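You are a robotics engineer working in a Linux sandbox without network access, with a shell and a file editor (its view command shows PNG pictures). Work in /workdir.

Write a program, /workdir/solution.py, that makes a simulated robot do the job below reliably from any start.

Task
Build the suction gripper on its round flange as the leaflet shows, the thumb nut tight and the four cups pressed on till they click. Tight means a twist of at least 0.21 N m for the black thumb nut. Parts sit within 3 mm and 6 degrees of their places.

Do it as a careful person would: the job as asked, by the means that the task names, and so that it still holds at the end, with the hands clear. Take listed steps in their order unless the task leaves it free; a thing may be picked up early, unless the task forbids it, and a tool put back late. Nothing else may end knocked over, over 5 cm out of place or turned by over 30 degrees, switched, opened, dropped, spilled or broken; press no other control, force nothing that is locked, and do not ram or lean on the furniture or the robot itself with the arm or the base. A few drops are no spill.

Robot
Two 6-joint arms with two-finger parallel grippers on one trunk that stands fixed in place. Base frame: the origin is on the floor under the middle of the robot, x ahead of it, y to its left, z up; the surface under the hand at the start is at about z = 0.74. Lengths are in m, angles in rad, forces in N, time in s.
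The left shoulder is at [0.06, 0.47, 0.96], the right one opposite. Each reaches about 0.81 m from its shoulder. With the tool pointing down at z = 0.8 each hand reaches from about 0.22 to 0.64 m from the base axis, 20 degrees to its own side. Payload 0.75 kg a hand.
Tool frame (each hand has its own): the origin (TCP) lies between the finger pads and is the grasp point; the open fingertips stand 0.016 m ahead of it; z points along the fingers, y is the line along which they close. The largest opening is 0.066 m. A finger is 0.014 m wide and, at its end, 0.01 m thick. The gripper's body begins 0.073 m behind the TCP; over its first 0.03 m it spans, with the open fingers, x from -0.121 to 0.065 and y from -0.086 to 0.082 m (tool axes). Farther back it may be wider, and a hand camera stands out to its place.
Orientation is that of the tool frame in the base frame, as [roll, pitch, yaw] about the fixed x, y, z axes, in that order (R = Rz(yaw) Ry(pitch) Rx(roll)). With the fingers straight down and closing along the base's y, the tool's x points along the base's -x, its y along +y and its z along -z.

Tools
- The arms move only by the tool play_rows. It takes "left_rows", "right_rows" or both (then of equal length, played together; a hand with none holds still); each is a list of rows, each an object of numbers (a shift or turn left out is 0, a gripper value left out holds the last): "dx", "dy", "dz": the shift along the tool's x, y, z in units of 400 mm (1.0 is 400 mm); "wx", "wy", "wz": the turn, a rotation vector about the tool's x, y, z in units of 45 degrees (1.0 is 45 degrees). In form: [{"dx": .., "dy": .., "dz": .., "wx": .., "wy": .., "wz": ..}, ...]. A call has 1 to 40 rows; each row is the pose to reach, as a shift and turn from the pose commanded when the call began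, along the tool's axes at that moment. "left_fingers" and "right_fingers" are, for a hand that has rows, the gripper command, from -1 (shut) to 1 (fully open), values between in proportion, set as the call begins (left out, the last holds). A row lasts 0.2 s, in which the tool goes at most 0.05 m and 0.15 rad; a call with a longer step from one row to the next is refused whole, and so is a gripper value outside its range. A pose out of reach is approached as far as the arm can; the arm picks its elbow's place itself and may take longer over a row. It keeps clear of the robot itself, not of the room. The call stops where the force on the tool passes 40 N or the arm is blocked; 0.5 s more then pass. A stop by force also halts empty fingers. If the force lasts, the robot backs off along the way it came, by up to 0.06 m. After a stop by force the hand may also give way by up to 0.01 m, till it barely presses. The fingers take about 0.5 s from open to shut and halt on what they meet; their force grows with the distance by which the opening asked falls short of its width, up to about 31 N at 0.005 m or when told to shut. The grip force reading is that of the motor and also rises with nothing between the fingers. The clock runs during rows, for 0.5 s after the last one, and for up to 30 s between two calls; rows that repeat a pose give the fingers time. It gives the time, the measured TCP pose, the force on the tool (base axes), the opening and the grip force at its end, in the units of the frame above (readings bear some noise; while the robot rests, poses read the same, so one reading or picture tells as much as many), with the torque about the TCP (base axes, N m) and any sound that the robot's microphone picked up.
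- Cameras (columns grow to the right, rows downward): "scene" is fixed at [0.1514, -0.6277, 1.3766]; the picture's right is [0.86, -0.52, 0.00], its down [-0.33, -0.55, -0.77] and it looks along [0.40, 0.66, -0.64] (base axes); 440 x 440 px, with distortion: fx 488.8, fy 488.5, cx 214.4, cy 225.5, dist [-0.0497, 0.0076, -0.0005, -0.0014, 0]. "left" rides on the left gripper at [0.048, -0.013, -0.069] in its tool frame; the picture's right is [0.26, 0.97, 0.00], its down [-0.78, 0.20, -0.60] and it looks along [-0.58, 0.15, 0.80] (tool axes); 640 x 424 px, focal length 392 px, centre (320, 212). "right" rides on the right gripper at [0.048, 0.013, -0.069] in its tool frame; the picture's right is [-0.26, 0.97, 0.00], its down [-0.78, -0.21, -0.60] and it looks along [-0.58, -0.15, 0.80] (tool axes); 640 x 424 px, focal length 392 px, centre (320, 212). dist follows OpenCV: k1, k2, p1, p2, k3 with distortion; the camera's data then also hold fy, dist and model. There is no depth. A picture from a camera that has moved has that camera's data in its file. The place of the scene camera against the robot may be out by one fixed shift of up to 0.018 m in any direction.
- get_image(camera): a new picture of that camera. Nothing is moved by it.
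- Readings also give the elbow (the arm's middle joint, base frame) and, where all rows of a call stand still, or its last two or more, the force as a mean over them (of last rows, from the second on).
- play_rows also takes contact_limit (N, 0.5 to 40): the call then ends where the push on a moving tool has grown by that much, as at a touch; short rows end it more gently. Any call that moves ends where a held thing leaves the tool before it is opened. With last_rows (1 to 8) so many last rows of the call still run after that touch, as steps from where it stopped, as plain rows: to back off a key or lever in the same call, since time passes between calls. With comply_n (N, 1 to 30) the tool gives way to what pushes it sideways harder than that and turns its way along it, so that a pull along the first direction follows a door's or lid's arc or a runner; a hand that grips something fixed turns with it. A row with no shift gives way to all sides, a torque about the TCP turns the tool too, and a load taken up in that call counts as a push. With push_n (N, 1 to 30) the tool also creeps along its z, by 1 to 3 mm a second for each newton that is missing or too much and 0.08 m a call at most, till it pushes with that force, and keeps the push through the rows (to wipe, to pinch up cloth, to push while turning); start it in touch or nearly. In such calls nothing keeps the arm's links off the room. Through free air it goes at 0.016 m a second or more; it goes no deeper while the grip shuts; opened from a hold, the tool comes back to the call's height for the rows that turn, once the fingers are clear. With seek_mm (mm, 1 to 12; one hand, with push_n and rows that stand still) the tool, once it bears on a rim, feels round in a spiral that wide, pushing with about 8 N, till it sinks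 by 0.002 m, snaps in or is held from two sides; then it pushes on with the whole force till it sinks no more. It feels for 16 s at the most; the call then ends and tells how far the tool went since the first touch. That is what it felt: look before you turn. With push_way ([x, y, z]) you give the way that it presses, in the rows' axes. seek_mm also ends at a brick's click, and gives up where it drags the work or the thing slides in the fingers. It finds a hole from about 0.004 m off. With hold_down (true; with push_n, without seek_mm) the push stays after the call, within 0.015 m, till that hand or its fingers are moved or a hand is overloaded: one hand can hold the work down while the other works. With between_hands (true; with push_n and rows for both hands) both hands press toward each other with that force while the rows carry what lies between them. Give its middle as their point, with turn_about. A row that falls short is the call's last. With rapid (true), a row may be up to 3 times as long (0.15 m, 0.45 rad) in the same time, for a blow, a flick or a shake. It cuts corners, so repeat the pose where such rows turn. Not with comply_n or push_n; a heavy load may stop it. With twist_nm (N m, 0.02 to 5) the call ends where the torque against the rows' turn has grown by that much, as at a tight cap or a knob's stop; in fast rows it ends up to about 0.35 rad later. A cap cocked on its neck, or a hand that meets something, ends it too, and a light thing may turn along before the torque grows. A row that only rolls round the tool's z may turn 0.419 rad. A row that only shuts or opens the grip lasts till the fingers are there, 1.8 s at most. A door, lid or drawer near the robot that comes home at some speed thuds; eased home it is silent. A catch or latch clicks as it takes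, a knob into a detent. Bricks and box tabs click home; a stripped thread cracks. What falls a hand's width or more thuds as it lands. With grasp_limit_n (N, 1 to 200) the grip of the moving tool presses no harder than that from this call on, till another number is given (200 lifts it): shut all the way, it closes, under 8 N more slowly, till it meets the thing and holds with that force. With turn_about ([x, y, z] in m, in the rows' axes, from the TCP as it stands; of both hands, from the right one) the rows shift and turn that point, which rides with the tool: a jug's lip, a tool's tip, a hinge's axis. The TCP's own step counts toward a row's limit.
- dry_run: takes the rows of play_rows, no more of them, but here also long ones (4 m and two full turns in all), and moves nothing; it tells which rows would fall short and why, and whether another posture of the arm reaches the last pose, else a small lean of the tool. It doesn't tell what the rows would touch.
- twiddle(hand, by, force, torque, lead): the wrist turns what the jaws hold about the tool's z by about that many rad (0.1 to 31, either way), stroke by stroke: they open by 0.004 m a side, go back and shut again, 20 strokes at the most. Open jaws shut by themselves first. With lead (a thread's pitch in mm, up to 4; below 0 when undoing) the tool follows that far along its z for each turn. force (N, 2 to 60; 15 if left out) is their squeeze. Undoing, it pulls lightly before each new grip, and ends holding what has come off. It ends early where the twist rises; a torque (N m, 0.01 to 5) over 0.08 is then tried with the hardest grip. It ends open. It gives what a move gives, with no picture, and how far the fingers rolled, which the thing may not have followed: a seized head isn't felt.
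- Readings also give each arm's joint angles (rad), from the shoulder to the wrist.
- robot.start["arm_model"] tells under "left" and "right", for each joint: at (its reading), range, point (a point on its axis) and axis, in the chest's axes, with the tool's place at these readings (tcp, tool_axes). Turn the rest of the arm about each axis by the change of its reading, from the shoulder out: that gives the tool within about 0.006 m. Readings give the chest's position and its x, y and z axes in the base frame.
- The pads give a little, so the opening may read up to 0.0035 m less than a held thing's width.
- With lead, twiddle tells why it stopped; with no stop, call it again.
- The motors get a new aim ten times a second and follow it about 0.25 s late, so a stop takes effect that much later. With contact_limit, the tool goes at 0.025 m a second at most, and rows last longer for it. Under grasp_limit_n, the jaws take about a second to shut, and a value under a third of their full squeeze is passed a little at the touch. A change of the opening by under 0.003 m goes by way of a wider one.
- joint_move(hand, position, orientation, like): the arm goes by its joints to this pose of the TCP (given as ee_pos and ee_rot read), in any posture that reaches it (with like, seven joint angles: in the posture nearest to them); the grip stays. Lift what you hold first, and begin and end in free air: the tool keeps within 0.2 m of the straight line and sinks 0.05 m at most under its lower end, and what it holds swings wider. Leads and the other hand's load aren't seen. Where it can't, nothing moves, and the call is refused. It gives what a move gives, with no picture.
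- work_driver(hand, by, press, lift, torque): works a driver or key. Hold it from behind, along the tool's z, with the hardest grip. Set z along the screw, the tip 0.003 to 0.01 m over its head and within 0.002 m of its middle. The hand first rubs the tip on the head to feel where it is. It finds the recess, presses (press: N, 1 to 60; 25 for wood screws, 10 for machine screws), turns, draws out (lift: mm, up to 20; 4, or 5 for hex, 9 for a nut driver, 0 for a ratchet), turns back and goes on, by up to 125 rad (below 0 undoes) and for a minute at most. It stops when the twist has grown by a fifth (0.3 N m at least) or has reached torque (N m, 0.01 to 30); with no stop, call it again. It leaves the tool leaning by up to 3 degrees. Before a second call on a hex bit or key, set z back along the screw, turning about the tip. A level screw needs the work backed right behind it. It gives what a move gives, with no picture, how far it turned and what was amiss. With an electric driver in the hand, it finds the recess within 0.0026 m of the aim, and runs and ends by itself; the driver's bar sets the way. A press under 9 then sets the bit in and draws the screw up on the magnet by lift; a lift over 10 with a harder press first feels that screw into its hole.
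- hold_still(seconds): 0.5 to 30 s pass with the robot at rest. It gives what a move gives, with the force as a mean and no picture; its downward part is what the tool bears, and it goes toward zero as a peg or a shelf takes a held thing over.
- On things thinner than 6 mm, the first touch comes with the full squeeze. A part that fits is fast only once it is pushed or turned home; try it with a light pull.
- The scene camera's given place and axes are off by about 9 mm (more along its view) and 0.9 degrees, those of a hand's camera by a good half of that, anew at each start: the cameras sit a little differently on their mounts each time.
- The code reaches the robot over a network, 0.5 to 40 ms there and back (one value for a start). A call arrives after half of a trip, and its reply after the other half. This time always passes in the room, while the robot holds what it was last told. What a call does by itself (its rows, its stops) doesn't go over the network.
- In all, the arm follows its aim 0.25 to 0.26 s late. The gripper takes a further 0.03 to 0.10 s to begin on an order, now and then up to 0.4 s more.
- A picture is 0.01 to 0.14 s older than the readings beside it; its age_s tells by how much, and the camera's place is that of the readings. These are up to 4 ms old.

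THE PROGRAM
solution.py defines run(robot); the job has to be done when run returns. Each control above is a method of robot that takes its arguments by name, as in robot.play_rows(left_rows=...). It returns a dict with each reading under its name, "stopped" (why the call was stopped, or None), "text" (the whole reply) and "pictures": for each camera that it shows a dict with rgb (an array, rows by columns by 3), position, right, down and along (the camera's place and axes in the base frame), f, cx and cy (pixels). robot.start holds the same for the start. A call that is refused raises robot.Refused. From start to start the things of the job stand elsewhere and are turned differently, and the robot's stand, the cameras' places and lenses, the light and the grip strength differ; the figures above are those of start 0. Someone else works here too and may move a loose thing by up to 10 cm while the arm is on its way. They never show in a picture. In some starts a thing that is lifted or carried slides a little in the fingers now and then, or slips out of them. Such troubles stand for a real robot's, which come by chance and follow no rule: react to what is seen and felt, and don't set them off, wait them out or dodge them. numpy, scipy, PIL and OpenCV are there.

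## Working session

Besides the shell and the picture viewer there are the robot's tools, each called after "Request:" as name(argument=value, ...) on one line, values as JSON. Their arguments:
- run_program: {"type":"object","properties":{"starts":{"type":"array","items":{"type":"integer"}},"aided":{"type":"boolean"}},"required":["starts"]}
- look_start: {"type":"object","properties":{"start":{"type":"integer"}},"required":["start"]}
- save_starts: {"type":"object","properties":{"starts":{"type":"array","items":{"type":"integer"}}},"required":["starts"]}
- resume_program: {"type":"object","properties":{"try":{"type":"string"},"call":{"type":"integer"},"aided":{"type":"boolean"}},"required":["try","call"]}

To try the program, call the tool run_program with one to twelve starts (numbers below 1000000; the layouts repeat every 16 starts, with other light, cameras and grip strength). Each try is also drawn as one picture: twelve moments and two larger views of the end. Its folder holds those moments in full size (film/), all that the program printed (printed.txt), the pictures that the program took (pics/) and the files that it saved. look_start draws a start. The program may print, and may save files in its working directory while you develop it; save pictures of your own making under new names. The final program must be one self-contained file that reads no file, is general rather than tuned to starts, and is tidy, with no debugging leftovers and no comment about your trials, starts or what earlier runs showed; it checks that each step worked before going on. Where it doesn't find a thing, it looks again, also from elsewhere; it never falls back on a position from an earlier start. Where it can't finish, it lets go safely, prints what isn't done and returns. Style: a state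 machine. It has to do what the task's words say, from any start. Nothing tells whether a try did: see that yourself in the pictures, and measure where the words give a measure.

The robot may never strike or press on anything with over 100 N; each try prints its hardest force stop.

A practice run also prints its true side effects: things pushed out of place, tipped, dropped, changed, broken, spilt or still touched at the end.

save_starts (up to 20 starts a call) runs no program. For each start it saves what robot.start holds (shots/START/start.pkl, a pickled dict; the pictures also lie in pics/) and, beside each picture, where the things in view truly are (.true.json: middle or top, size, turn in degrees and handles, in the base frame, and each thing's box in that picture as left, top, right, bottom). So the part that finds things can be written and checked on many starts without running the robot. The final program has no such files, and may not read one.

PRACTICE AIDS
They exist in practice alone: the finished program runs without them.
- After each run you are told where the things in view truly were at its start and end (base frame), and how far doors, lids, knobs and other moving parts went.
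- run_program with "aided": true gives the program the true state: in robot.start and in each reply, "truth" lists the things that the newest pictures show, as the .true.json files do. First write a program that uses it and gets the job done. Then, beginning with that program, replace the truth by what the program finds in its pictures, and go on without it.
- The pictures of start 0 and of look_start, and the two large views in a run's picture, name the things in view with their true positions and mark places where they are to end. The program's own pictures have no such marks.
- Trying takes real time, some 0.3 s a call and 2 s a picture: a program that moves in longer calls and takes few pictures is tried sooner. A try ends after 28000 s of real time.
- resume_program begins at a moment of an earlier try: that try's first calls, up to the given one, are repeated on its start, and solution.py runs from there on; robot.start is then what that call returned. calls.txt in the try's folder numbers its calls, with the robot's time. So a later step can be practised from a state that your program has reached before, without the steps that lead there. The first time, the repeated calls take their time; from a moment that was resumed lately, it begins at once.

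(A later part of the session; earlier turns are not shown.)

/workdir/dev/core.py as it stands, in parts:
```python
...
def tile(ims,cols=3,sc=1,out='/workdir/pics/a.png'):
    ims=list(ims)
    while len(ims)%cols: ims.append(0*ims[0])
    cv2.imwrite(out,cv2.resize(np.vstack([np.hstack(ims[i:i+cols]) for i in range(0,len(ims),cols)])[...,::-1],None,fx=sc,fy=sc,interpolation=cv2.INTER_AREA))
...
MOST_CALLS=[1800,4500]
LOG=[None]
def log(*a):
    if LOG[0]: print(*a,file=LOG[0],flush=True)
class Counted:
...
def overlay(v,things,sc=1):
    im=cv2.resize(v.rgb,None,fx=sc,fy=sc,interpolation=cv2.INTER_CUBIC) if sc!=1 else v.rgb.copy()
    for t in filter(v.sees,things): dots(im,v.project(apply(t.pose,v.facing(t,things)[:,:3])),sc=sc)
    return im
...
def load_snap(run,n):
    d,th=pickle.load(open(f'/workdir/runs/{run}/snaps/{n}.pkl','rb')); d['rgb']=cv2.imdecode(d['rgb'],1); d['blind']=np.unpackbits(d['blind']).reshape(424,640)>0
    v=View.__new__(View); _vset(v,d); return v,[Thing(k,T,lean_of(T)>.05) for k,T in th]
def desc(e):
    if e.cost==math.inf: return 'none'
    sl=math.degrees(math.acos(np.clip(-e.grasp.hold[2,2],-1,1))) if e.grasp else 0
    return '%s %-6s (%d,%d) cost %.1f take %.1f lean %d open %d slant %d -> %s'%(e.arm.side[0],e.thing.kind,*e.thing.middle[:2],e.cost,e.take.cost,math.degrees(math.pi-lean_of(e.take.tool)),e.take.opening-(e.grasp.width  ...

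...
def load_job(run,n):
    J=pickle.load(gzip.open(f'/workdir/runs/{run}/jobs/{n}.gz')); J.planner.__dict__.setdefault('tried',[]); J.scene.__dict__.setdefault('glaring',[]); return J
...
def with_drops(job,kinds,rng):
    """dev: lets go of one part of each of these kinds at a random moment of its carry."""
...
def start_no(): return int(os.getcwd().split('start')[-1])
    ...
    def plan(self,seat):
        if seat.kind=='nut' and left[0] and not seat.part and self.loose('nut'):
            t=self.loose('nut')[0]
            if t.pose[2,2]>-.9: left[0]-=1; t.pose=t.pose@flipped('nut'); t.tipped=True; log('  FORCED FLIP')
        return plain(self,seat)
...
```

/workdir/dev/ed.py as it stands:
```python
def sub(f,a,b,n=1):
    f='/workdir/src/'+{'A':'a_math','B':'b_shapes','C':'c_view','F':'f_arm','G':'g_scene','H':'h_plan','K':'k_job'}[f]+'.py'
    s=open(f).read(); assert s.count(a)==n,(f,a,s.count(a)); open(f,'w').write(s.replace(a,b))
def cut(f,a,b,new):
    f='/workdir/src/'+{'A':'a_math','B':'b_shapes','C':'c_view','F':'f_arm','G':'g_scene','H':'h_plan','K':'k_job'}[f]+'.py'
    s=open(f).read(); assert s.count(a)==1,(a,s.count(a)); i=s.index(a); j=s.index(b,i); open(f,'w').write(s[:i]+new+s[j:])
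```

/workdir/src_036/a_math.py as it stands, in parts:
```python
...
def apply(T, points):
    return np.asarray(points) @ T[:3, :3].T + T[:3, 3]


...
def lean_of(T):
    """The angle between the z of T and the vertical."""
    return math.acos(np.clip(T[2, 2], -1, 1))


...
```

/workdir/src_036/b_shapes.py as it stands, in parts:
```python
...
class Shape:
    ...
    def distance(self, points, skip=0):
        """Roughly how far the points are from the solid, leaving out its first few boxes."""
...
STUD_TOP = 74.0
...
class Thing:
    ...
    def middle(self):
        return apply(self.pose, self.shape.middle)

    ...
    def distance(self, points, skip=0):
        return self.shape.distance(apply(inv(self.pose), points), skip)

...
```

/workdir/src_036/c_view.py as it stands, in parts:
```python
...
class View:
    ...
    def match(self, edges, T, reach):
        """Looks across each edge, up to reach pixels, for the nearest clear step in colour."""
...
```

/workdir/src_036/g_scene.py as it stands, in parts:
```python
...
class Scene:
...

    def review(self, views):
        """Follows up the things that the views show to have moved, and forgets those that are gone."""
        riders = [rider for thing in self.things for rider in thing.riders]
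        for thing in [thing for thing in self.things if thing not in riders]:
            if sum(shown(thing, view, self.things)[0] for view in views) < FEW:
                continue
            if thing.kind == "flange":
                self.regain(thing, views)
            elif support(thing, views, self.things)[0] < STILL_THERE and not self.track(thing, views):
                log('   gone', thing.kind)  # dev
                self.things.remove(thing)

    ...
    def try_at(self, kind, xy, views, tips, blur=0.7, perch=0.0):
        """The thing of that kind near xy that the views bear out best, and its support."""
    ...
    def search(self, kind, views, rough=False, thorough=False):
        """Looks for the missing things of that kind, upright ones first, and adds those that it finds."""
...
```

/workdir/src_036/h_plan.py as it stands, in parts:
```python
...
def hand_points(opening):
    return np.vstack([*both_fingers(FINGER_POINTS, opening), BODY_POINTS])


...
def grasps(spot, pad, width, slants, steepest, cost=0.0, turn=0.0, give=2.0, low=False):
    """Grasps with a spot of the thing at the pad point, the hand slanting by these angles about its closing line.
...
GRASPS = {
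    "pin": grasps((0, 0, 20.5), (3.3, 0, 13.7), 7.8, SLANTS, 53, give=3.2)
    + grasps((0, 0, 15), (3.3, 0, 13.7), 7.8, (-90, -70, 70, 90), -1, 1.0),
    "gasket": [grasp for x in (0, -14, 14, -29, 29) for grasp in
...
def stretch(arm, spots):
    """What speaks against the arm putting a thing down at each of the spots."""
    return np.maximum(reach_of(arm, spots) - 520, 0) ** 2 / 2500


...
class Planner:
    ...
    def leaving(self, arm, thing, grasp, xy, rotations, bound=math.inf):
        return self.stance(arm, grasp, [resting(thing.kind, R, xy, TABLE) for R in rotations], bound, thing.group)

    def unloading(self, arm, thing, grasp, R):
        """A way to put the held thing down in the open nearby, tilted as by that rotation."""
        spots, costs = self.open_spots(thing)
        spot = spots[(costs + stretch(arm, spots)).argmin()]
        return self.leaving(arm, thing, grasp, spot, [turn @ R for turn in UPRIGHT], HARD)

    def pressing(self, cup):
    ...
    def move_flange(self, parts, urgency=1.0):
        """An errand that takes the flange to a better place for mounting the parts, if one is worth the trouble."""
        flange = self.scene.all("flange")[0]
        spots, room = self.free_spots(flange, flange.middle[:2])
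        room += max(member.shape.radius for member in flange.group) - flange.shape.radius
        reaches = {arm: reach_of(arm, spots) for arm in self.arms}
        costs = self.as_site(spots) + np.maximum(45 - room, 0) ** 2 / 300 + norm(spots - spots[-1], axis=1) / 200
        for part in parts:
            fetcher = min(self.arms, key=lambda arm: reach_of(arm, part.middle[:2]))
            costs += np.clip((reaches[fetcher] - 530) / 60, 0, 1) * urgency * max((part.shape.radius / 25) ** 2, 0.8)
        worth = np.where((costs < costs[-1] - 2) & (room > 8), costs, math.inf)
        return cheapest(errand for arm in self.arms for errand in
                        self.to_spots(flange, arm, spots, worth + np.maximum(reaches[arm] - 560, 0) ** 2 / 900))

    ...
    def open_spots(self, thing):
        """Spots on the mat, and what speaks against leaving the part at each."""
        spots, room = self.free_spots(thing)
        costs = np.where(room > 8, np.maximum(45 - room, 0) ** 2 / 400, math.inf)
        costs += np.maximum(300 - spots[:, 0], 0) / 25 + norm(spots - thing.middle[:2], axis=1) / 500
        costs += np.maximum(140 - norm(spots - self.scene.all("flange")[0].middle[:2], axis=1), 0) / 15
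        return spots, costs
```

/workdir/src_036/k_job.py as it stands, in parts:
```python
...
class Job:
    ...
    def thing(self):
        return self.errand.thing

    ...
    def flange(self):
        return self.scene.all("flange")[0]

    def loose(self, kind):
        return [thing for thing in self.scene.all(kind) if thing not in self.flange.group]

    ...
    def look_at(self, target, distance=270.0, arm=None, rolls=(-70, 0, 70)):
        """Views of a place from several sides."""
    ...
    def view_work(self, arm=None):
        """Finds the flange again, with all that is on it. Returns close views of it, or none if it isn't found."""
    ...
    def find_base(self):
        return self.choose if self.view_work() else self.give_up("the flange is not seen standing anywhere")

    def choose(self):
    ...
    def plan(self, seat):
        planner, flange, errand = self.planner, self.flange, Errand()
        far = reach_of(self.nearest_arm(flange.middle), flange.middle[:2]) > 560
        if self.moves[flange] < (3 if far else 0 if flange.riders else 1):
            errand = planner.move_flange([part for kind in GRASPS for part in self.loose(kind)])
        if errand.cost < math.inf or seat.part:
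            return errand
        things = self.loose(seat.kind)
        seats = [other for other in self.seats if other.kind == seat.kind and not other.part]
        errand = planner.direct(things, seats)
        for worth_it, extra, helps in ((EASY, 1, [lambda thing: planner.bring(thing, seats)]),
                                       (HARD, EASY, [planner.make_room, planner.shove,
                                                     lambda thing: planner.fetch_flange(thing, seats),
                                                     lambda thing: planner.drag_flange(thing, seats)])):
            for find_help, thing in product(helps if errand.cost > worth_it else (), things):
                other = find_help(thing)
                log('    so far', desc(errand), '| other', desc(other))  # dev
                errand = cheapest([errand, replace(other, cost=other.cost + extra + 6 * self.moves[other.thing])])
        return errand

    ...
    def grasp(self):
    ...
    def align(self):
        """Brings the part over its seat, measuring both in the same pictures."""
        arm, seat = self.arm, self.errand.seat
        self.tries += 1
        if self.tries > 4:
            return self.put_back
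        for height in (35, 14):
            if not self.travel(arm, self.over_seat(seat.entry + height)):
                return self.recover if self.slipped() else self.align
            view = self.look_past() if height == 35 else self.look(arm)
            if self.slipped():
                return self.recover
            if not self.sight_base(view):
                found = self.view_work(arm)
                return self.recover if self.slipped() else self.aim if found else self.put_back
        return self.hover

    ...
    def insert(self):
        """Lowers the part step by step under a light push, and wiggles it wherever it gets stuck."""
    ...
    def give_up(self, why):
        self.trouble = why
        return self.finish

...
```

```bash
cd /workdir/dev; export OMP_NUM_THREADS=1 OPENBLAS_NUM_THREADS=1; cat > _e.py <<'E'
from ed import *
sub('G','''    def review(self, views):''','''    def regain_aslant(self, thing, views):
        """Like regain, for a thing that has come down on another one."""
        self.things = [other for other in self.things if other not in thing.group]
        found = [self.try_at(thing.kind, xy, views, (12, 25)) for xy in self.spots(thing.kind, views, 3)]
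        self.things += thing.group
        guess, score = max(found, key=lambda pair: pair[1], default=(None, 0.0))
        log('  aslant', score, guess and (guess.middle.round(), math.degrees(lean_of(guess.pose))))  # dev
        if score >= SURE:
            thing.put(guess.pose)
            thing.tipped = True
        return score >= SURE

    def review(self, views):''')
sub('K','''        return self.choose if self.view_work() else self.give_up("the flange is not seen standing anywhere")
''','''        """Looks for the flange, which may also lie aslant on a part."""
        found = self.view_work() or self.scene.regain_aslant(self.flange, self.look_at(self.flange.middle))
        return self.choose if found else self.give_up("the flange is not seen standing anywhere")
''')
sub('K','''        if self.moves[flange] < (3 if far else 0 if flange.riders else 1):''','''        if flange.tipped or self.moves[flange] < (3 if far else 0 if flange.riders else 1):''')
sub('H','''        worth = np.where((costs < costs[-1] - 2) & (room > 8), costs, math.inf)''','''        worth = np.where(((costs < costs[-1] - 2) | flange.tipped) & (room > 8), costs, math.inf)''')
sub('H','''    "pin": grasps((0, 0, 20.5), (3.3, 0, 13.7), 7.8, SLANTS, 53, give=3.2)
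''','''    "pin": grasps((0, 0, 20.5), (3.3, 0, 13.7), 7.8, SLANTS, 38, give=3.2)
    + grasps((0, 0, 20.5), (3.3, 0, 13.7), 7.8, (-52.5, -45, 45, 52.5), 53, 5.0, give=3.2)     # it tends to jam
''')
sub('K','''        if self.tries > 4:
            return self.put_back
''','''        if self.tries > 4:
            self.planner.tried.append(self.goal.tool)
            return self.put_back
''')
sub('H','''        """A way to put the held thing down in the open nearby, tilted as by that rotation."""
        spots, costs = self.open_spots(thing)
        spot = spots[(costs + stretch(arm, spots)).argmin()]
        return self.leaving(arm, thing, grasp, spot, [turn @ R for turn in UPRIGHT], HARD)
''','''        """A way to put the held thing down in the open nearby: upright, or else tilted as by that rotation."""
        spots, costs = self.open_spots(thing)
        spot = spots[(costs + stretch(arm, spots)).argmin()]
        stance = self.leaving(arm, thing, grasp, spot, UPRIGHT, HARD)
        if stance.tool is None:
            stance = self.leaving(arm, thing, grasp, spot, [turn @ R for turn in UPRIGHT], HARD)
        return stance
''')
E
python3 _e.py; cat > _t.py <<'E'
from core import *
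import sys
LOG[0]=sys.stdout
J=load_job('040_start1039',0); S=J.scene
V=[load_snap('040_start1039',k)[0] for k in (3,4,5)]
J.flange.put([t for t in load_snap('040_start1039',3)[1] if t.kind=='flange'][0].pose)
t=time.time(); print(S.regain_aslant(J.flange,V),time.time()-t)
tile([overlay(v,S.things) for v in V],3,.9)
t=time.time(); print(desc(J.plan(J.seats[0])),time.time()-t)
for run,ns in (('040_start1042',(3,4,5,6,7,8,9)),('034_start1033',range(0,8)),('031_start138',range(0,6))):
  for n in ns:
    J=load_job(run,n); seat=next(s for s in J.seats if not s.fast)
    if seat.kind=='pin' and any(p.tipped for p in J.loose('pin')) and len(J.loose('pin'))==1:
        t=time.time(); LOG[0]=None; print(run,n,desc(J.plan(seat)),round(time.time()-t))
E
python3 -u _t.py
```

```text
  aslant 0.7946474574540778 (array([484., 177., 785.]), 10.144738618293689)
True 2.0606179237365723
l flange (484,176) cost 8.1 take 0.7 lean 11 open 16 slant 7 -> [405. 330.] 0 1.4978530406951904
040_start1042 3 l pin    (385,102) cost 18.9 take 0.2 lean 0 open 16 slant 90 -> [385. 150.] 90 4
040_start1042 4 l pin    (385,149) cost 16.6 take 5.3 lean 44 open 16 slant 45 -> seat 5
040_start1042 5 l pin    (425,120) cost 17.3 take 5.9 lean 45 open 16 slant 45 -> seat 5
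040_start1042 6 l pin    (387,150) cost 18.2 take 4.6 lean 37 open 16 slant 52 -> seat 7
040_start1042 7 l pin    (410,130) cost 22.1 take 1.4 lean 20 open 16 slant 70 -> [485. 160.] 90 17
040_start1042 8 l pin    (485,160) cost 17.2 take 5.9 lean 44 open 16 slant 45 -> seat 7
040_start1042 9 l pin    (423,108) cost 17.3 take 5.9 lean 44 open 16 slant 45 -> seat 5
034_start1033 4 l pin    (461,124) cost 24.8 take 5.7 lean 0 open 6 slant 90 -> [325. 220.] 90 12
034_start1033 5 l pin    (325,218) cost 16.6 take 5.4 lean 45 open 16 slant 45 -> seat 7
034_start1033 6 l pin    (324,218) cost 21.9 take 3.1 lean 0 open 16 slant 90 -> [305. 190.] 90 18
034_start1033 7 l pin    (305,190) cost 16.7 take 5.3 lean 44 open 16 slant 45 -> seat 8
031_start138 3 l pin    (321,38) cost 19.7 take 0.2 lean 0 open 16 slant 90 -> [445. 300.] 90 5
031_start138 4 l pin    (444,300) cost 17.4 take 3.9 lean 37 open 16 slant 52 -> seat 6
031_start138 5 l pin    (444,301) cost 22.1 take 3.1 lean 0 open 16 slant 90 -> [475. 280.] 90 16
```

View /workdir/pics/a.png

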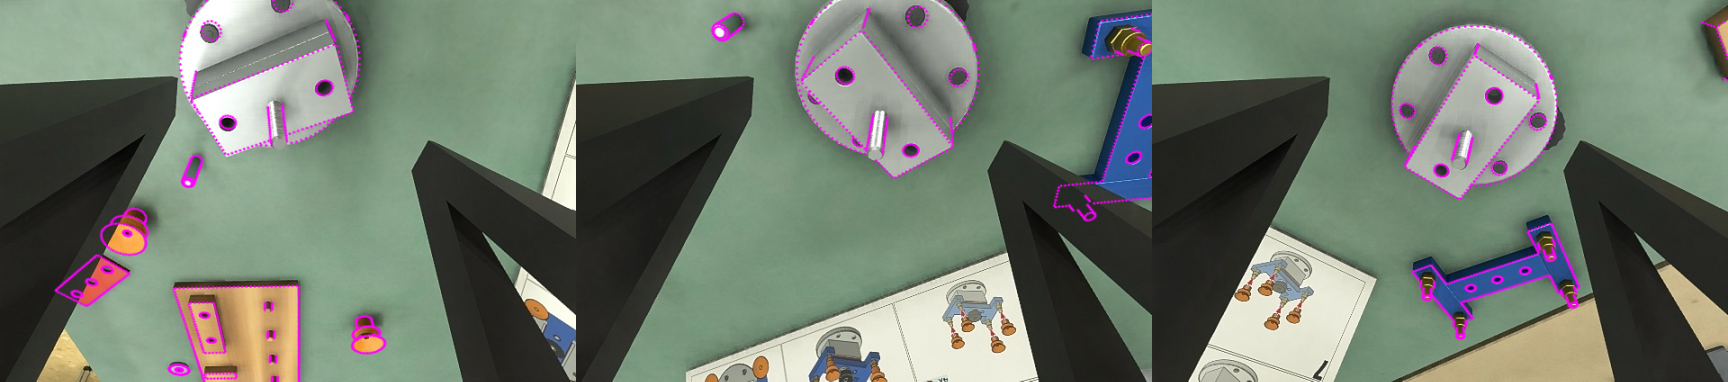

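```bash
cd /workdir/dev; cat > _e.py <<'E'
from ed import *
sub('H','''    "pin": grasps((0, 0, 20.5), (3.3, 0, 13.7), 7.8, SLANTS, 38, give=3.2)
    + grasps((0, 0, 20.5), (3.3, 0, 13.7), 7.8, (-52.5, -45, 45, 52.5), 53, 5.0, give=3.2)     # it tends to jam
''','''    "pin": grasps((0, 0, 20.5), (3.3, 0, 13.7), 7.8, SLANTS, 53, give=3.2)
''')
E
python3 _e.py; cat > wrap_pin.py <<'E'
import sys,os; sys.path.insert(0,'/workdir/dev')
import core, numpy as np
@core.guarded
def run(robot):
    n=core.start_no(); rng=np.random.default_rng(n); J=core.Job(robot); core.MOST_CALLS[:]=600,1100
    if n==1039: core.with_drops(J,['flange'],np.random.default_rng(n))
    else: core.with_drops(J,['pin'],rng)
    choose,hover=core.Job.choose,core.Job.hover
    def stop(self): return self.finish if all(s.fast for s in self.seats[:2]) else choose(self)
    stop.__name__='choose'; core.Job.choose=stop
    def balk(self):
        if self.thing.kind=='pin' and -self.errand.grasp.hold[2,2]<.76: core.log('  FORCED BALK'); self.tries=4; return self.align
        return hover(self)
    balk.__name__='hover'; core.Job.hover=balk
    J.run()
E
cp wrap_pin.py ../solution.py
```

```text
(no output)
```

Request:
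run_program(starts=[1039,1042,1046,1047,1048,1050])

```text
start 1039: the program ran to its end; ended at 527 s after 281 calls; force stops 0; side effects: none; picture: runs/041_start1039/film.png
truly, at the start (base frame, m): gripper flange middle [0.552, 0.065, 0.777], turned -172.0 degrees; dowel pin middle [0.269, 0.136, 0.755], turned -31.0 degrees; dowel pin middle [0.42, 0.112, 0.755], turned -50.0 degrees; red gasket middle [0.297, -0.019, 0.742], turned -140.0 degrees; blue cup frame middle [0.563, 0.327, 0.758], turned 166.0 degrees; thick washer middle [0.347, -0.187, 0.742], turned 158.0 degrees; black thumb nut middle [0.463, 0.191, 0.747], turned -109.0 degrees; orange suction cup middle [0.369, -0.249, 0.754], turned 161.0 degrees; orange suction cup middle [0.566, -0.096, 0.754], turned -100.0 degrees; orange suction cup middle [0.36, 0.058, 0.754], turned 77.0 degrees; orange suction cup middle [0.482, -0.297, 0.754], turned -180.0 degrees; wooden parts board middle [0.435, -0.125, 0.749], turned -90.0 degrees; wooden rest block middle [0.325, 0.25, 0.747], turned -90.0 degrees
truly, at the end (base frame, m): gripper flange middle [0.403, 0.33, 0.777], turned -77.0 degrees; dowel pin middle [0.409, 0.304, 0.783], turned 71.0 degrees; dowel pin middle [0.397, 0.356, 0.783], turned 68.0 degrees; blue cup frame middle [0.563, 0.327, 0.758], turned 166.0 degrees; thick washer middle [0.347, -0.187, 0.742], turned 158.0 degrees; black thumb nut middle [0.45, 0.221, 0.747], turned -113.0 degrees; orange suction cup middle [0.369, -0.249, 0.754], turned 161.0 degrees; orange suction cup middle [0.566, -0.096, 0.754], turned -100.0 degrees; orange suction cup middle [0.482, -0.297, 0.754], turned -180.0 degrees; new element middle [0.395, -0.54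, 0.767], turned -90.0 degrees; red mushroom head middle [0.345, 0.61, 0.754], turned -90.0 degrees; white fuse middle [0.47, 0.623, 0.765], turned -90.0 degrees; orange lamp lens middle [0.31, 0.68, 0.751], turned -90.0 degrees; grey fuse cap middle [0.38, 0.68, 0.754], turned -90.0 degrees; white fuse middle [0.47, 0.663, 0.765], turned -90.0 degrees; wooden parts board middle [0.435, -0.125, 0.749], turned -90.0 degrees
Not done: gasket, frame, washer, nut, cup, cup, cup, cup (None).

start 1042: the program ran to its end; ended at 1035 s after 505 calls; force stops 0; side effects: none; picture: runs/041_start1042/film.png
truly, at the start (base frame, m): gripper flange middle [0.368, 0.046, 0.777], turned 32.0 degrees; dowel pin middle [0.247, 0.043, 0.755], turned -23.0 degrees; dowel pin middle [0.332, 0.138, 0.755], turned 18.0 degrees; red gasket middle [0.306, 0.281, 0.742], turned 72.0 degrees; blue cup frame middle [0.473, 0.257, 0.758], turned 18.0 degrees; thick washer middle [0.518, 0.087, 0.742], turned -165.0 degrees; black thumb nut middle [0.293, -0.271, 0.747], turned -96.0 degrees; orange suction cup middle [0.372, -0.347, 0.754], turned -77.0 degrees; orange suction cup middle [0.449, -0.332, 0.754], turned 84.0 degrees; orange suction cup middle [0.553, -0.181, 0.754], turned 131.0 degrees; orange suction cup middle [0.54, 0.03, 0.754], turned -111.0 degrees; wooden rest block middle [0.325, 0.2, 0.747], turned -90.0 degrees; wooden parts board middle [0.435, -0.175, 0.749], turned -90.0 degrees; gripper leaflet middle [0.708, -0.004, 0.873], turned -94.0 degrees
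truly, at the end (base frame, m): gripper flange middle [0.399, 0.098, 0.777], turned 32.0 degrees; dowel pin middle [0.375, 0.083, 0.783], turned 144.0 degrees; dowel pin middle [0.431, 0.33, 0.744], turned 90.0 degrees; red gasket middle [0.306, 0.281, 0.742], turned 72.0 degrees; blue cup frame middle [0.473, 0.257, 0.758], turned 18.0 degrees; thick washer middle [0.518, 0.087, 0.742], turned -165.0 degrees; black thumb nut middle [0.293, -0.271, 0.747], turned -96.0 degrees; orange suction cup middle [0.372, -0.347, 0.754], turned -77.0 degrees; orange suction cup middle [0.449, -0.332, 0.754], turned 84.0 degrees; orange suction cup middle [0.553, -0.181, 0.754], turned 131.0 degrees; orange suction cup middle [0.54, 0.03, 0.754], turned -111.0 degrees; wooden rest block middle [0.325, 0.2, 0.747], turned -90.0 degrees; new element middle [0.395, -0.59, 0.767], turned -90.0 degrees; white fuse middle [0.47, 0.573, 0.765], turned -90.0 degrees; wooden parts board middle [0.435, -0.175, 0.749], turned -90.0 degrees; red mushroom head middle [0.345, 0.56, 0.754], turned -90.0 degrees
ERR TimeoutError('dev guard')

start 1046: the program ran to its end; ended at 909 s after 432 calls; force stops 0; side effects: sg dowel0 on the floor; picture: runs/041_start1046/film.png
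truly, at the start (base frame, m): gripper flange middle [0.541, 0.206, 0.777], turned 13.0 degrees; dowel pin middle [0.39, 0.094, 0.755], turned -127.0 degrees; dowel pin middle [0.419, 0.003, 0.755], turned 134.0 degrees; red gasket middle [0.297, 0.267, 0.742], turned 6.0 degrees; blue cup frame middle [0.554, 0.009, 0.758], turned -31.0 degrees; thick washer middle [0.553, -0.172, 0.742], turned 5.0 degrees; black thumb nut middle [0.305, -0.158, 0.747], turned 154.0 degrees; orange suction cup middle [0.428, -0.165, 0.762], turned 93.0 degrees; orange suction cup middle [0.376, -0.031, 0.754], turned 60.0 degrees; orange suction cup middle [0.404, -0.048, 0.76], turned 4.0 degrees; wooden parts board middle [0.426, -0.193, 0.749], turned -85.0 degrees; wooden rest block middle [0.325, 0.2, 0.747], turned -90.0 degrees
truly, at the end (base frame, m): gripper flange middle [0.495, 0.22, 0.777], turned -31.0 degrees; dowel pin middle [0.518, 0.206, 0.783], turned 140.0 degrees; red gasket middle [0.297, 0.267, 0.742], turned 6.0 degrees; blue cup frame middle [0.554, 0.009, 0.758], turned -31.0 degrees; thick washer middle [0.553, -0.172, 0.742], turned 5.0 degrees; black thumb nut middle [0.305, -0.158, 0.747], turned 154.0 degrees; orange suction cup middle [0.428, -0.165, 0.762], turned 93.0 degrees; orange suction cup middle [0.293, -0.255, 0.754], turned -33.0 degrees; orange suction cup middle [0.376, -0.031, 0.754], turned 60.0 degrees; orange suction cup middle [0.404, -0.048, 0.76], turned 4.0 degrees; wooden parts board middle [0.426, -0.193, 0.749], turned -85.0 degrees; wooden rest block middle [0.325, 0.2, 0.747], turned -90.0 degrees; new element middle [0.395, -0.59, 0.767], turned -90.0 degrees; clogged element middle [0.435, -0.74, 0.799], turned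 -90.0 degrees
ERR TimeoutError('dev guard')

start 1047: the program ran to its end; ended at 1125 s after 558 calls; force stops 0; side effects: sg dowel0 is still touched; picture: runs/041_start1047/film.png
truly, at the start (base frame, m): gripper flange middle [0.435, 0.165, 0.777], turned -120.0 degrees; dowel pin middle [0.414, 0.071, 0.755], turned 80.0 degrees; dowel pin middle [0.508, -0.124, 0.763], turned -15.0 degrees; red gasket middle [0.361, 0.396, 0.742], turned 30.0 degrees; blue cup frame middle [0.52, 0.355, 0.758], turned -149.0 degrees; thick washer middle [0.386, -0.153, 0.742], turned 45.0 degrees; black thumb nut middle [0.32, 0.089, 0.747], turned 102.0 degrees; orange suction cup middle [0.63, -0.106, 0.754], turned 20.0 degrees; orange suction cup middle [0.309, 0.01, 0.754], turned 72.0 degrees; orange suction cup middle [0.326, -0.106, 0.754], turned -36.0 degrees; orange suction cup middle [0.577, 0.196, 0.754], turned 129.0 degrees; wooden parts board middle [0.451, -0.078, 0.749], turned -83.0 degrees; wooden rest block middle [0.375, 0.3, 0.747], turned -90.0 degrees; red mushroom head middle [0.395, 0.66, 0.754], turned -90.0 degrees
truly, at the end (base frame, m): gripper flange middle [0.449, 0.191, 0.777], turned -120.0 degrees; dowel pin middle [0.416, 0.057, 0.765], turned 0.0 degrees; blue cup frame middle [0.52, 0.355, 0.758], turned -149.0 degrees; thick washer middle [0.386, -0.153, 0.742], turned 45.0 degrees; black thumb nut middle [0.32, 0.089, 0.747], turned 102.0 degrees; orange suction cup middle [0.63, -0.106, 0.754], turned 20.0 degrees; orange suction cup middle [0.307, -0.008, 0.753], turned 51.0 degrees; orange suction cup middle [0.326, -0.106, 0.754], turned -36.0 degrees; orange suction cup middle [0.577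, 0.196, 0.754], turned 129.0 degrees; wooden parts board middle [0.451, -0.078, 0.749], turned -83.0 degrees; wooden rest block middle [0.375, 0.3, 0.747], turned -90.0 degrees; new element middle [0.445, -0.49, 0.767], turned -90.0 degrees; clogged element middle [0.485, -0.64, 0.799], turned -90.0 degrees; gripper leaflet middle [0.816, 0.068, 0.873], turned -76.0 degrees
ERR TimeoutError('dev guard')

start 1048: the program ran to its end; ended at 335 s after 212 calls; force stops 0; side effects: none; picture: runs/041_start1048/film.png
truly, at the start (base frame, m): gripper flange middle [0.423, 0.058, 0.777], turned -171.0 degrees; dowel pin middle [0.341, -0.214, 0.755], turned -119.0 degrees; dowel pin middle [0.32, 0.161, 0.755], turned 102.0 degrees; red gasket middle [0.617, 0.185, 0.742], turned 159.0 degrees; blue cup frame middle [0.497, 0.314, 0.758], turned -103.0 degrees; thick washer middle [0.509, -0.282, 0.742], turned -63.0 degrees; black thumb nut middle [0.322, 0.117, 0.747], turned -120.0 degrees; orange suction cup middle [0.318, 0.281, 0.754], turned -162.0 degrees; orange suction cup middle [0.618, -0.244, 0.754], turned 179.0 degrees; orange suction cup middle [0.558, 0.028, 0.754], turned -70.0 degrees; orange suction cup middle [0.544, 0.105, 0.754], turned -20.0 degrees; wooden rest block middle [0.375, 0.25, 0.747], turned -90.0 degrees; wooden parts board middle [0.485, -0.125, 0.749], turned -90.0 degrees
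truly, at the end (base frame, m): gripper flange middle [0.429, 0.127, 0.777], turned 135.0 degrees; dowel pin middle [0.448, 0.108, 0.783], turned 158.0 degrees; dowel pin middle [0.409, 0.146, 0.783], turned 126.0 degrees; red gasket middle [0.617, 0.185, 0.742], turned 159.0 degrees; blue cup frame middle [0.497, 0.314, 0.758], turned -103.0 degrees; thick washer middle [0.509, -0.282, 0.742], turned -63.0 degrees; black thumb nut middle [0.322, 0.117, 0.747], turned -120.0 degrees; orange suction cup middle [0.318, 0.281, 0.754], turned -162.0 degrees; orange suction cup middle [0.618, -0.244, 0.754], turned 179.0 degrees; orange suction cup middle [0.558, 0.028, 0.754], turned -70.0 degrees; orange suction cup middle [0.544, 0.105, 0.754], turned -20.0 degrees; wooden rest block middle [0.375, 0.25, 0.747], turned -90.0 degrees; new element middle [0.445, -0.54, 0.767], turned -90.0 degrees; clogged element middle [0.485, -0.69, 0.799], turned -90.0 degrees; wooden parts board middle [0.485, -0.125, 0.749], turned -90.0 degrees
Not done: gasket, frame, washer, nut, cup, cup, cup, cup (None).

start 1050: the program ran to its end; ended at 1117 s after 535 calls; force stops 0; side effects: sg dowel0 is still touched; picture: runs/041_start1050/film.png
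truly, at the start (base frame, m): gripper flange middle [0.372, 0.171, 0.777], turned -179.0 degrees; dowel pin middle [0.481, -0.029, 0.763], turned -157.0 degrees; dowel pin middle [0.428, -0.194, 0.763], turned -172.0 degrees; red gasket middle [0.381, 0.386, 0.742], turned -58.0 degrees; blue cup frame middle [0.543, 0.352, 0.758], turned 141.0 degrees; thick washer middle [0.379, 0.084, 0.742], turned 113.0 degrees; black thumb nut middle [0.292, -0.178, 0.747], turned -37.0 degrees; orange suction cup middle [0.384, 0.283, 0.754], turned 175.0 degrees; orange suction cup middle [0.28, -0.032, 0.754], turned 71.0 degrees; orange suction cup middle [0.297, 0.082, 0.754], turned 14.0 degrees; orange suction cup middle [0.545, 0.125, 0.754], turned -74.0 degrees; wooden parts board middle [0.421, -0.099, 0.749], turned -91.0 degrees; wooden rest block middle [0.325, 0.3, 0.747], turned -90.0 degrees
truly, at the end (base frame, m): gripper flange middle [0.344, 0.168, 0.777], turned 179.0 degrees; dowel pin middle [0.482, 0.206, 0.745], turned 175.0 degrees; blue cup frame middle [0.543, 0.352, 0.758], turned 141.0 degrees; thick washer middle [0.379, 0.084, 0.742], turned 113.0 degrees; black thumb nut middle [0.292, -0.178, 0.747], turned -37.0 degrees; orange suction cup middle [0.28, -0.032, 0.754], turned 71.0 degrees; orange suction cup middle [0.297, 0.082, 0.754], turned 14.0 degrees; orange suction cup middle [0.545, 0.125, 0.754], turned -74.0 degrees; wooden rest block middle [0.325, 0.3, 0.747], turned -90.0 degrees; new element middle [0.395, -0.49, 0.767], turned -90.0 degrees; gripper leaflet middle [0.771, 0.13, 0.873], turned -83.0 degrees; wooden parts board middle [0.421, -0.099, 0.749], turned -91.0 degrees; clogged element middle [0.435, -0.64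, 0.799], turned -90.0 degrees
ERR TimeoutError('dev guard')
```

```bash
cd /workdir; for r in 1042 1046 1047 1050; do echo "#### $r"; grep -E "errand|FORCED|set down|found|slipped|== put_back" runs/041_start$r/log.txt | cut -c1-110 | head -24; done; awk '/FORCED BALK/{n++} n==1' runs/041_start1047/log.txt | head -30 | cut -c1-120
```

```text
#### 1042
  errand l pin    (324,138) cost 0.2 take 0.1 lean 0 open 16 slant 0 -> seat
  FORCED DROP pin [340.  33. 818.]
  slipped F [0.9 0.  1.9] M [ 0.09  0.04 -0.01] w 0.1 g 23
   found pin [266.   -7.6 743.9] lean 90
  errand l pin    (239,43) cost 0.4 take 0.2 lean 7 open 16 slant 7 -> seat
  errand l flange (361,46) cost 10.5 take 0.3 lean 0 open 16 slant 0 -> drag [30. 52.  0.]
  set down True [0.7 1.2 0. ] sup 0.84
  errand l pin    (265,-7) cost 12.5 take 3.9 lean 37 open 16 slant 52 -> seat
  FORCED BALK
== put_back 152 t 326
  set down True [ 0.1 -0.1 -0.1] sup 0.49
   found pin [354.9 260.1 743.9] lean 90
  errand l pin    (354,260) cost 14.5 take 0.2 lean 0 open 16 slant 90 -> [355. 260.] 90
  set down True [-0.7 -0.1 -0. ] sup 0.55
   found pin [353.6 259.2 743.9] lean 90
  errand l pin    (353,259) cost 12.1 take 5.5 lean 45 open 16 slant 45 -> seat
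  FORCED BALK
== put_back 225 t 459
  set down True [-0.4 -3.2  0. ] sup 0.44
   found pin [353.6 258.  743.9] lean 90
  errand l pin    (353,257) cost 21.5 take 3.2 lean 0 open 16 slant 90 -> [375. 320.] 90
  set down True [ 0.5  0.4 -0.1] sup 0.61
   found pin [376.9 320.5 743.9] lean 90
  errand l pin    (376,320) cost 16.6 take 7.0 lean 44 open 16 slant 45 -> seat
#### 1046
  errand l flange (539,206) cost 5.7 take 0.5 lean 7 open 16 slant 7 -> [495. 220.] 0
  set down True [-0.2 -0.1 -0.2] sup 0.82
  errand l pin    (389,93) cost 0.2 take 0.2 lean 0 open 16 slant 0 -> seat
  FORCED DROP pin [390.  91. 803.]
  slipped F [ 2.1 -3.2 -1.9] M [ 0.1   0.08 -0.02] w 0.0 g 26
   found pin [370.6  91.8 743.9] lean 90
  errand l pin    (419,2) cost 1.4 take 0.9 lean 15 open 16 slant 14 -> seat
  errand l pin    (370,91) cost 12.0 take 3.5 lean 37 open 16 slant 52 -> seat
== put_back 157 t 270
  set down True [-0.4  0.1 -0. ] sup 0.50
   found pin [375.2  90.9 743.9] lean 90
  errand l pin    (375,90) cost 12.1 take 5.9 lean 45 open 16 slant 45 -> seat
  FORCED BALK
== put_back 198 t 361
  set down True [-1.   0.2 -0. ] sup 0.56
   found pin [383.8 310.  743.8] lean 90
  errand l pin    (383,309) cost 15.2 take 3.6 lean 37 open 16 slant 52 -> seat
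== put_back 245 t 467
  set down False [0. 0. 0.] sup 0.00
   found frame [555.    9.3 757.6] lean 0
#### 1047
  errand l pin    (412,73) cost 0.3 take 0.3 lean 0 open 16 slant 0 -> seat
  FORCED DROP pin [413.  76. 847.]
  slipped F [ 2.5 -3.2 -1.1] M [-0.1  -0.03  0.02] w 0.1 g 25
   found pin [395.5  61.6 743.9] lean 90
  errand r pin    (507,-122) cost 4.1 take 0.6 lean 7 open 16 slant 7 -> [295. -40.] 0
  set down True [0.1 0.4 0. ] sup 0.66
  errand l pin    (294,-40) cost 0.7 take 0.5 lean 7 open 16 slant 7 -> seat
  errand l pin    (395,61) cost 15.2 take 0.3 lean 0 open 16 slant 90 -> [325. 260.] 90
  set down True [-0.2  0.1 -0. ] sup 0.54
   found pin [324.5 259.8 743.9] lean 90
  errand l pin    (324,259) cost 11.9 take 3.5 lean 37 open 16 slant 52 -> seat
  FORCED BALK
== put_back 183 t 354
  set down True [2.  0.4 0. ] sup 0.43
   found pin [356.2  51.1 743.9] lean 90
  errand l pin    (356,51) cost 17.6 take 0.2 lean 0 open 16 slant 90 -> [405. 360.] 90
  set down True [-0.1  0.8 -0. ] sup 0.59
   found pin [405.9 361.3 743.9] lean 90
  errand l pin    (405,361) cost 15.1 take 3.5 lean 37 open 16 slant 52 -> seat
  FORCED BALK
== put_back 256 t 488
  set down True [ 3.8 -0.9  0. ] sup 0.41
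   found cup [306.7  -6.1 752.9] lean 70
   found pin [356.5  48.9 743.8] lean 90
#### 1050
  errand l pin    (477,-24) cost 4.4 take 2.6 lean 30 open 16 slant 29 -> seat
  FORCED DROP pin [420.  68. 845.]
  slipped F [ 3.3 -3.1 -0.1] M [ 0.06 -0.02  0.01] w 0.0 g 21
   found pin [413.9  29.5 743.9] lean 90
  errand r pin    (426,-189) cost 2.7 take 0.2 lean 7 open 16 slant 7 -> [315.  20.] 0
  set down True [0.3 1.2 0. ] sup 0.65
  errand l pin    (316,22) cost 0.2 take 0.2 lean 0 open 16 slant 0 -> seat
  errand r pin    (413,29) cost 15.1 take 5.3 lean 37 open 16 slant 52 -> seat
  FORCED BALK
== put_back 146 t 290
  set down True [ 0.8 -2.3  0. ] sup 0.50
   found pin [305.6 -90.6 744. ] lean 90
  errand r pin    (305,-90) cost 16.8 take 0.1 lean 0 open 16 slant 90 -> [325. -20.] 90
  set down True [ 0.2 -0.6 -0. ] sup 0.60
   found pin [324.5 -20.5 743.9] lean 90
  errand l pin    (324,-20) cost 13.1 take 6.8 lean 45 open 16 slant 45 -> seat
  FORCED BALK
== put_back 219 t 433
  set down True [-1.9  3.8 -0. ] sup 0.41
   found pin [442.5 293.9 743.9] lean 90
  errand l pin    (442,293) cost 15.9 take 6.4 lean 44 open 10 slant 45 -> seat
  FORCED BALK
== put_back 261 t 517
  set down True [ 4.8 -2.2  0. ] sup 0.46
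  FORCED BALK
== align 183 t 354
== put_back 183 t 354
== set_down 183 t 354
    refit 0.29 0.14
  in hand [ 0.879 -0.141 -0.601  0.002 -0.004  0.002] w 6.7
     [snap 35]
    down 30 [-0.6  0.1  0.5] fz 1.1
    down 21 [ 1.  -0.1 -0.2] fz 2.0
    down 13 [-0.6 -0.1 -0.4] fz 0.2
    down 7 [-0.1 -0.6  0.9] fz 2.1
    down 3 [ 2.4 -0.7  2. ] fz 1.1
    down 0 [0.7 0.6 1. ] fz 0.8
== leave 192 t 370
  set down True [2.  0.4 0. ] sup 0.43
     [snap 36]
== find 197 t 375
   found pin [356.2  51.1 743.9] lean 90
     [snap 37]
     [snap 38]
     [snap 39]
== choose 204 t 394
     [snap job 5]
    so far l pin    (356,51) cost 18.7 take 7.1 lean 37 open 6 slant 52 -> seat | other l pin    (356,51) cost 16.6 take
  errand l pin    (356,51) cost 17.6 take 0.2 lean 0 open 16 slant 90 -> [405. 360.] 90
== approach 204 t 394
  seen True [-1.3 -1.7 -0. ] sup 0.42
     [snap 40]
  seen True [-0.1  0.1 -0. ] sup 0.42
     [snap 41]
```

```bash
cd /workdir/dev; export OMP_NUM_THREADS=1 OPENBLAS_NUM_THREADS=1; sed -n 92,112p ../src/b_shapes.py; cat > _t.py <<'E'
from core import *
import re
for f in sorted(glob.glob('/workdir/runs/0[2-4]*_start*/log.txt')):
    run=f.split('/')[3]
    if run<'027' or run>'041': continue
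    L=open(f).read().split('\n'); cur=None
    for i,l in enumerate(L):
        m=re.match(r'  errand (\w) (\w+) +\(.*lean (\d+) .*slant (\d+) -> (.*)',l)
        if m: cur=m if m[5]=='seat' and m[2]=='pin' and int(m[4])>=29 else None; first=True
        elif cur and l.startswith('== judge') and first:
            first=False
            n=int(next(re.search(r'snap (\d+)',x)[1] for x in L[i:] if 'snap' in x)); off=next(x for x in L[i:] if x.startswith('  off'))
            v,t=load_snap(run,n); fl=[x for x in t if x.kind=='flange'][0]; pin=t[-1]
            top=apply(inv(v.tool),apply(fl.pose,(0,0,STUD_TOP)))
            P=apply(v.tool,hand_points(6.7)); d=fl.distance(P); k=d.argmin()
            print(run[:3],run[9:],cur[1],cur[4],off[5:].ljust(20),'stud top in tool',top.round(),'room %.1f'%d.min(),'at',hand_points(6.7)[k].round(),'z',apply(inv(fl.pose),P[k]).round())
E
python3 -u _t.py
```

```text
        return np.sqrt(np.vstack([to_boxes, np.maximum(out, 0) ** 2 + (p[2] - z) ** 2]).min(0))


HOLE_X = 27.0       # the pins stand this far to either side of the stud
BLOCK_TOP = 42.0
STUD_TOP = 74.0
BARBS = [(x, y) for x in (-55.0, 55.0) for y in (-34.0, 34.0)]
BOARD_PEGS = [(x, 30.0) for x in (-75.0, -25.0, 25.0, 75.0)]

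SHAPES = {
    "flange": Shape(
        [ring(0, 0, 9.6, 51.7, 3.5), outline(-38, 38, -19.9, 19.9, BLOCK_TOP), uprights(-38, 38, -19.9, 19.9, 12, 40)]
        + [ring(x, 0, BLOCK_TOP, 4.2, 1.3) for x in (-HOLE_X, HOLE_X)]
        + [ring(x, y, 11.2, 4.85) for x in (-20, 20) for y in (-36, 36)],
        boxes=[(-38, 38, -19.9, 19.9, 9.6, BLOCK_TOP)],
        cones=[(0, 0, 51.7, 51.7, 0, 9.6), (0, 0, 3.7, 3.7, BLOCK_TOP, STUD_TOP)], period=math.pi),
    "pin": Shape([ring(0, 0, 30, 2.85, 1), ring(0, 0, 29, 3.95, 1.2), ring(0, 0, 1, 3.95), ring(0, 0, 0, 2.85)],
                 cones=[(0, 0, 2.85, 3.95, 0, 1), (0, 0, 3.95, 3.95, 1, 29), (0, 0, 3.95, 2.85, 29, 30)]),
    "gasket": Shape(
        [outline(-37.8, 37.8, -16.8, 16.8, 3.9)] + [ring(x, 0, 3.9, 4.75, 1.5) for x in (-HOLE_X, 0, HOLE_X)],
        boxes=[(-37.8, 37.8, -16.8, 16.8, 0, 3.9)], period=math.pi),
027 90 l 29  [1.  0.  1.9]       stud top in tool [-29.  -6.   7.] room 5.6 at [  7. -13.  16.] z [24. 14. 48.]
027 92 l 29  [ 0.7 -0.6  0.1]    stud top in tool [-28.  13.   3.] room 3.6 at [ 7. 13. 16.] z [ 21. -12.  46.]
029 113 l 52  [-0.7 -1.1  9.2]    stud top in tool [ -7.   0. -16.] room 2.4 at [-13.   6. -14.] z [-2. -6. 68.]
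029 122 l 29  [4.7 3.3 0.1]       stud top in tool [-27. -14.   4.] room 5.4 at [ 7. 13. 16.] z [-35.  11.  47.]
029 124 l 29  [-1.9  1.9  7.7]    stud top in tool [-22.  12.   6.] room 5.5 at [-7. 13. 16.] z [ 7. -6. 58.]
030 1008 l 45  [-1.5 -0.6  1.5]    stud top in tool [ 18. -28.  -1.] room 2.2 at [ -7. -13.  16.] z [15. -6. 44.]
030 1009 l 45  [ 0.4 -0.1  2.6]    stud top in tool [32. 20. 10.] room 0.4 at [-7. -7. 16.] z [36. -2. 42.]
030 1013 l 52  [0.2 0.  3.8]       stud top in tool [ 34. -13.  19.] room 0.7 at [-7. 13. 16.] z [37.  9. 43.]
031 138 l 29  [-2.9 -1.1  1.3]    stud top in tool [-29.  -6.   2.] room 3.0 at [  7. -13.  16.] z [-22. -13.  45.]
031 138 l 52  [-2.5 -0.9 16.5]    stud top in tool [13. 25. 14.] room 8.1 at [ 7. 13. 16.] z [12. -1. 67.]
031 138 l 45  [-0.5 -1.3  1.6]    stud top in tool [24. 26.  3.] room 0.4 at [-7. 13. 16.] z [15.  8. 42.]
031 140 l 29  [ 1.  -0.9  0.7]    stud top in tool [-28.  13.   4.] room 3.5 at [ 7. 13. 16.] z [ 20. -12.  45.]
032 1018 l 29  [0.6 0.6 4.5]       stud top in tool [-31.  -6.   5.] room 3.4 at [  7. -13.  16.] z [25. 14. 45.]
032 1020 l 52  [0.1 0.1 3.2]       stud top in tool [38.  0. 23.] room 0.0 at [ -7. -13.  16.] z [ 32. -14.  42.]
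032 1022 l 45  [0.1 0.  1.8]       stud top in tool [20. 27. -2.] room 0.4 at [ -7. -10.  16.] z [-37.  -6.  42.]
032 1026 l 45  [0.3 0.1 4.3]       stud top in tool [35.  8. 18.] room 3.6 at [-7. 13. 16.] z [29. 13. 46.]
032 1029 l 52  [-0.   0.1  3.8]    stud top in tool [ 35. -13.  18.] room 0.9 at [-7. 13. 16.] z [37.  9. 43.]
033 154 l 29  [ 0.4 -0.1  0.4]    stud top in tool [-29. -12.   4.] room 4.3 at [  7. -13.  16.] z [21. 14. 46.]
034 1030 l 45  [ 0.1 -0.6  2.2]    stud top in tool [28. 25.  8.] room 0.5 at [-7. 13. 16.] z [19. 10. 43.]
034 1031 l 45  [0.1 0.4 2.6]       stud top in tool [17. 27. -2.] room 2.1 at [-7. 13. 16.] z [-14.  -5.  44.]
034 1033 l 45  [-0.3 -0.2 10.2]    stud top in tool [ -7.  -2. -16.] room 1.6 at [-13.  -6. -14.] z [-2.  5. 68.]
034 1033 l 45  [ 0.1  0.3 13.2]    stud top in tool [ -9.  -0. -15.] room 2.9 at [-13.  -6. -14.] z [-2.  6. 70.]
034 1033 l 45  [-0.5 -0.3 11.4]    stud top in tool [ -7.  -2. -16.] room 1.8 at [-13.  -6. -14.] z [-3.  5. 69.]
034 1033 l 52  [ 0.6 -0.6  3.2]    stud top in tool [20. 28. -1.] room 0.2 at [-7. 13. 16.] z [14.  2. 42.]
034 1034 l 45  [-1.6 -0.1  3.7]    stud top in tool [  7.  -0. -21.] room 2.4 at [ 14.  -6. -14.] z [ 0.  6. 64.]
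034 1035 l 52  [-0.1  0.   2.7]    stud top in tool [ 32. -19.  15.] room 0.4 at [-7. 10. 16.] z [37.  4. 42.]
035 156 l 29  [ 0.6 -0.6  1.6]    stud top in tool [-28.  12.   2.] room 2.8 at [ 7. 13. 16.] z [ 20. -13.  45.]
040 1042 l 45  [-0.5  0.2 12.8]    stud top in tool [ -8.   1. -15.] room 2.5 at [-13.   6. -14.] z [ 3.  6. 71.]
040 1042 l 45  [-4.   1.9 12. ]    stud top in tool [ -8.  -0. -15.] room 2.8 at [-13.  -6. -14.] z [ 2. -6. 70.]
040 1042 l 52  [-1.  -2.8 16.5]    stud top in tool [ -7.  -1. -15.] room 2.2 at [-13.  -6. -14.] z [ 3. -5. 70.]
040 1042 l 45  [-1.1 -0.6 14.2]    stud top in tool [ -9.  -1. -14.] room 2.2 at [-13.  -6. -14.] z [ 3. -5. 71.]
040 1042 l 45  [ 0.6 -0.3 12.2]    stud top in tool [ -9.  -1. -16.] room 1.9 at [-13.  -6. -14.] z [ 1. -5. 70.]
040 1042 r 45  [-0.1  0.5  3.4]    stud top in tool [29. 23.  8.] room 1.1 at [-7. 13. 16.] z [-18. -12.  43.]
```

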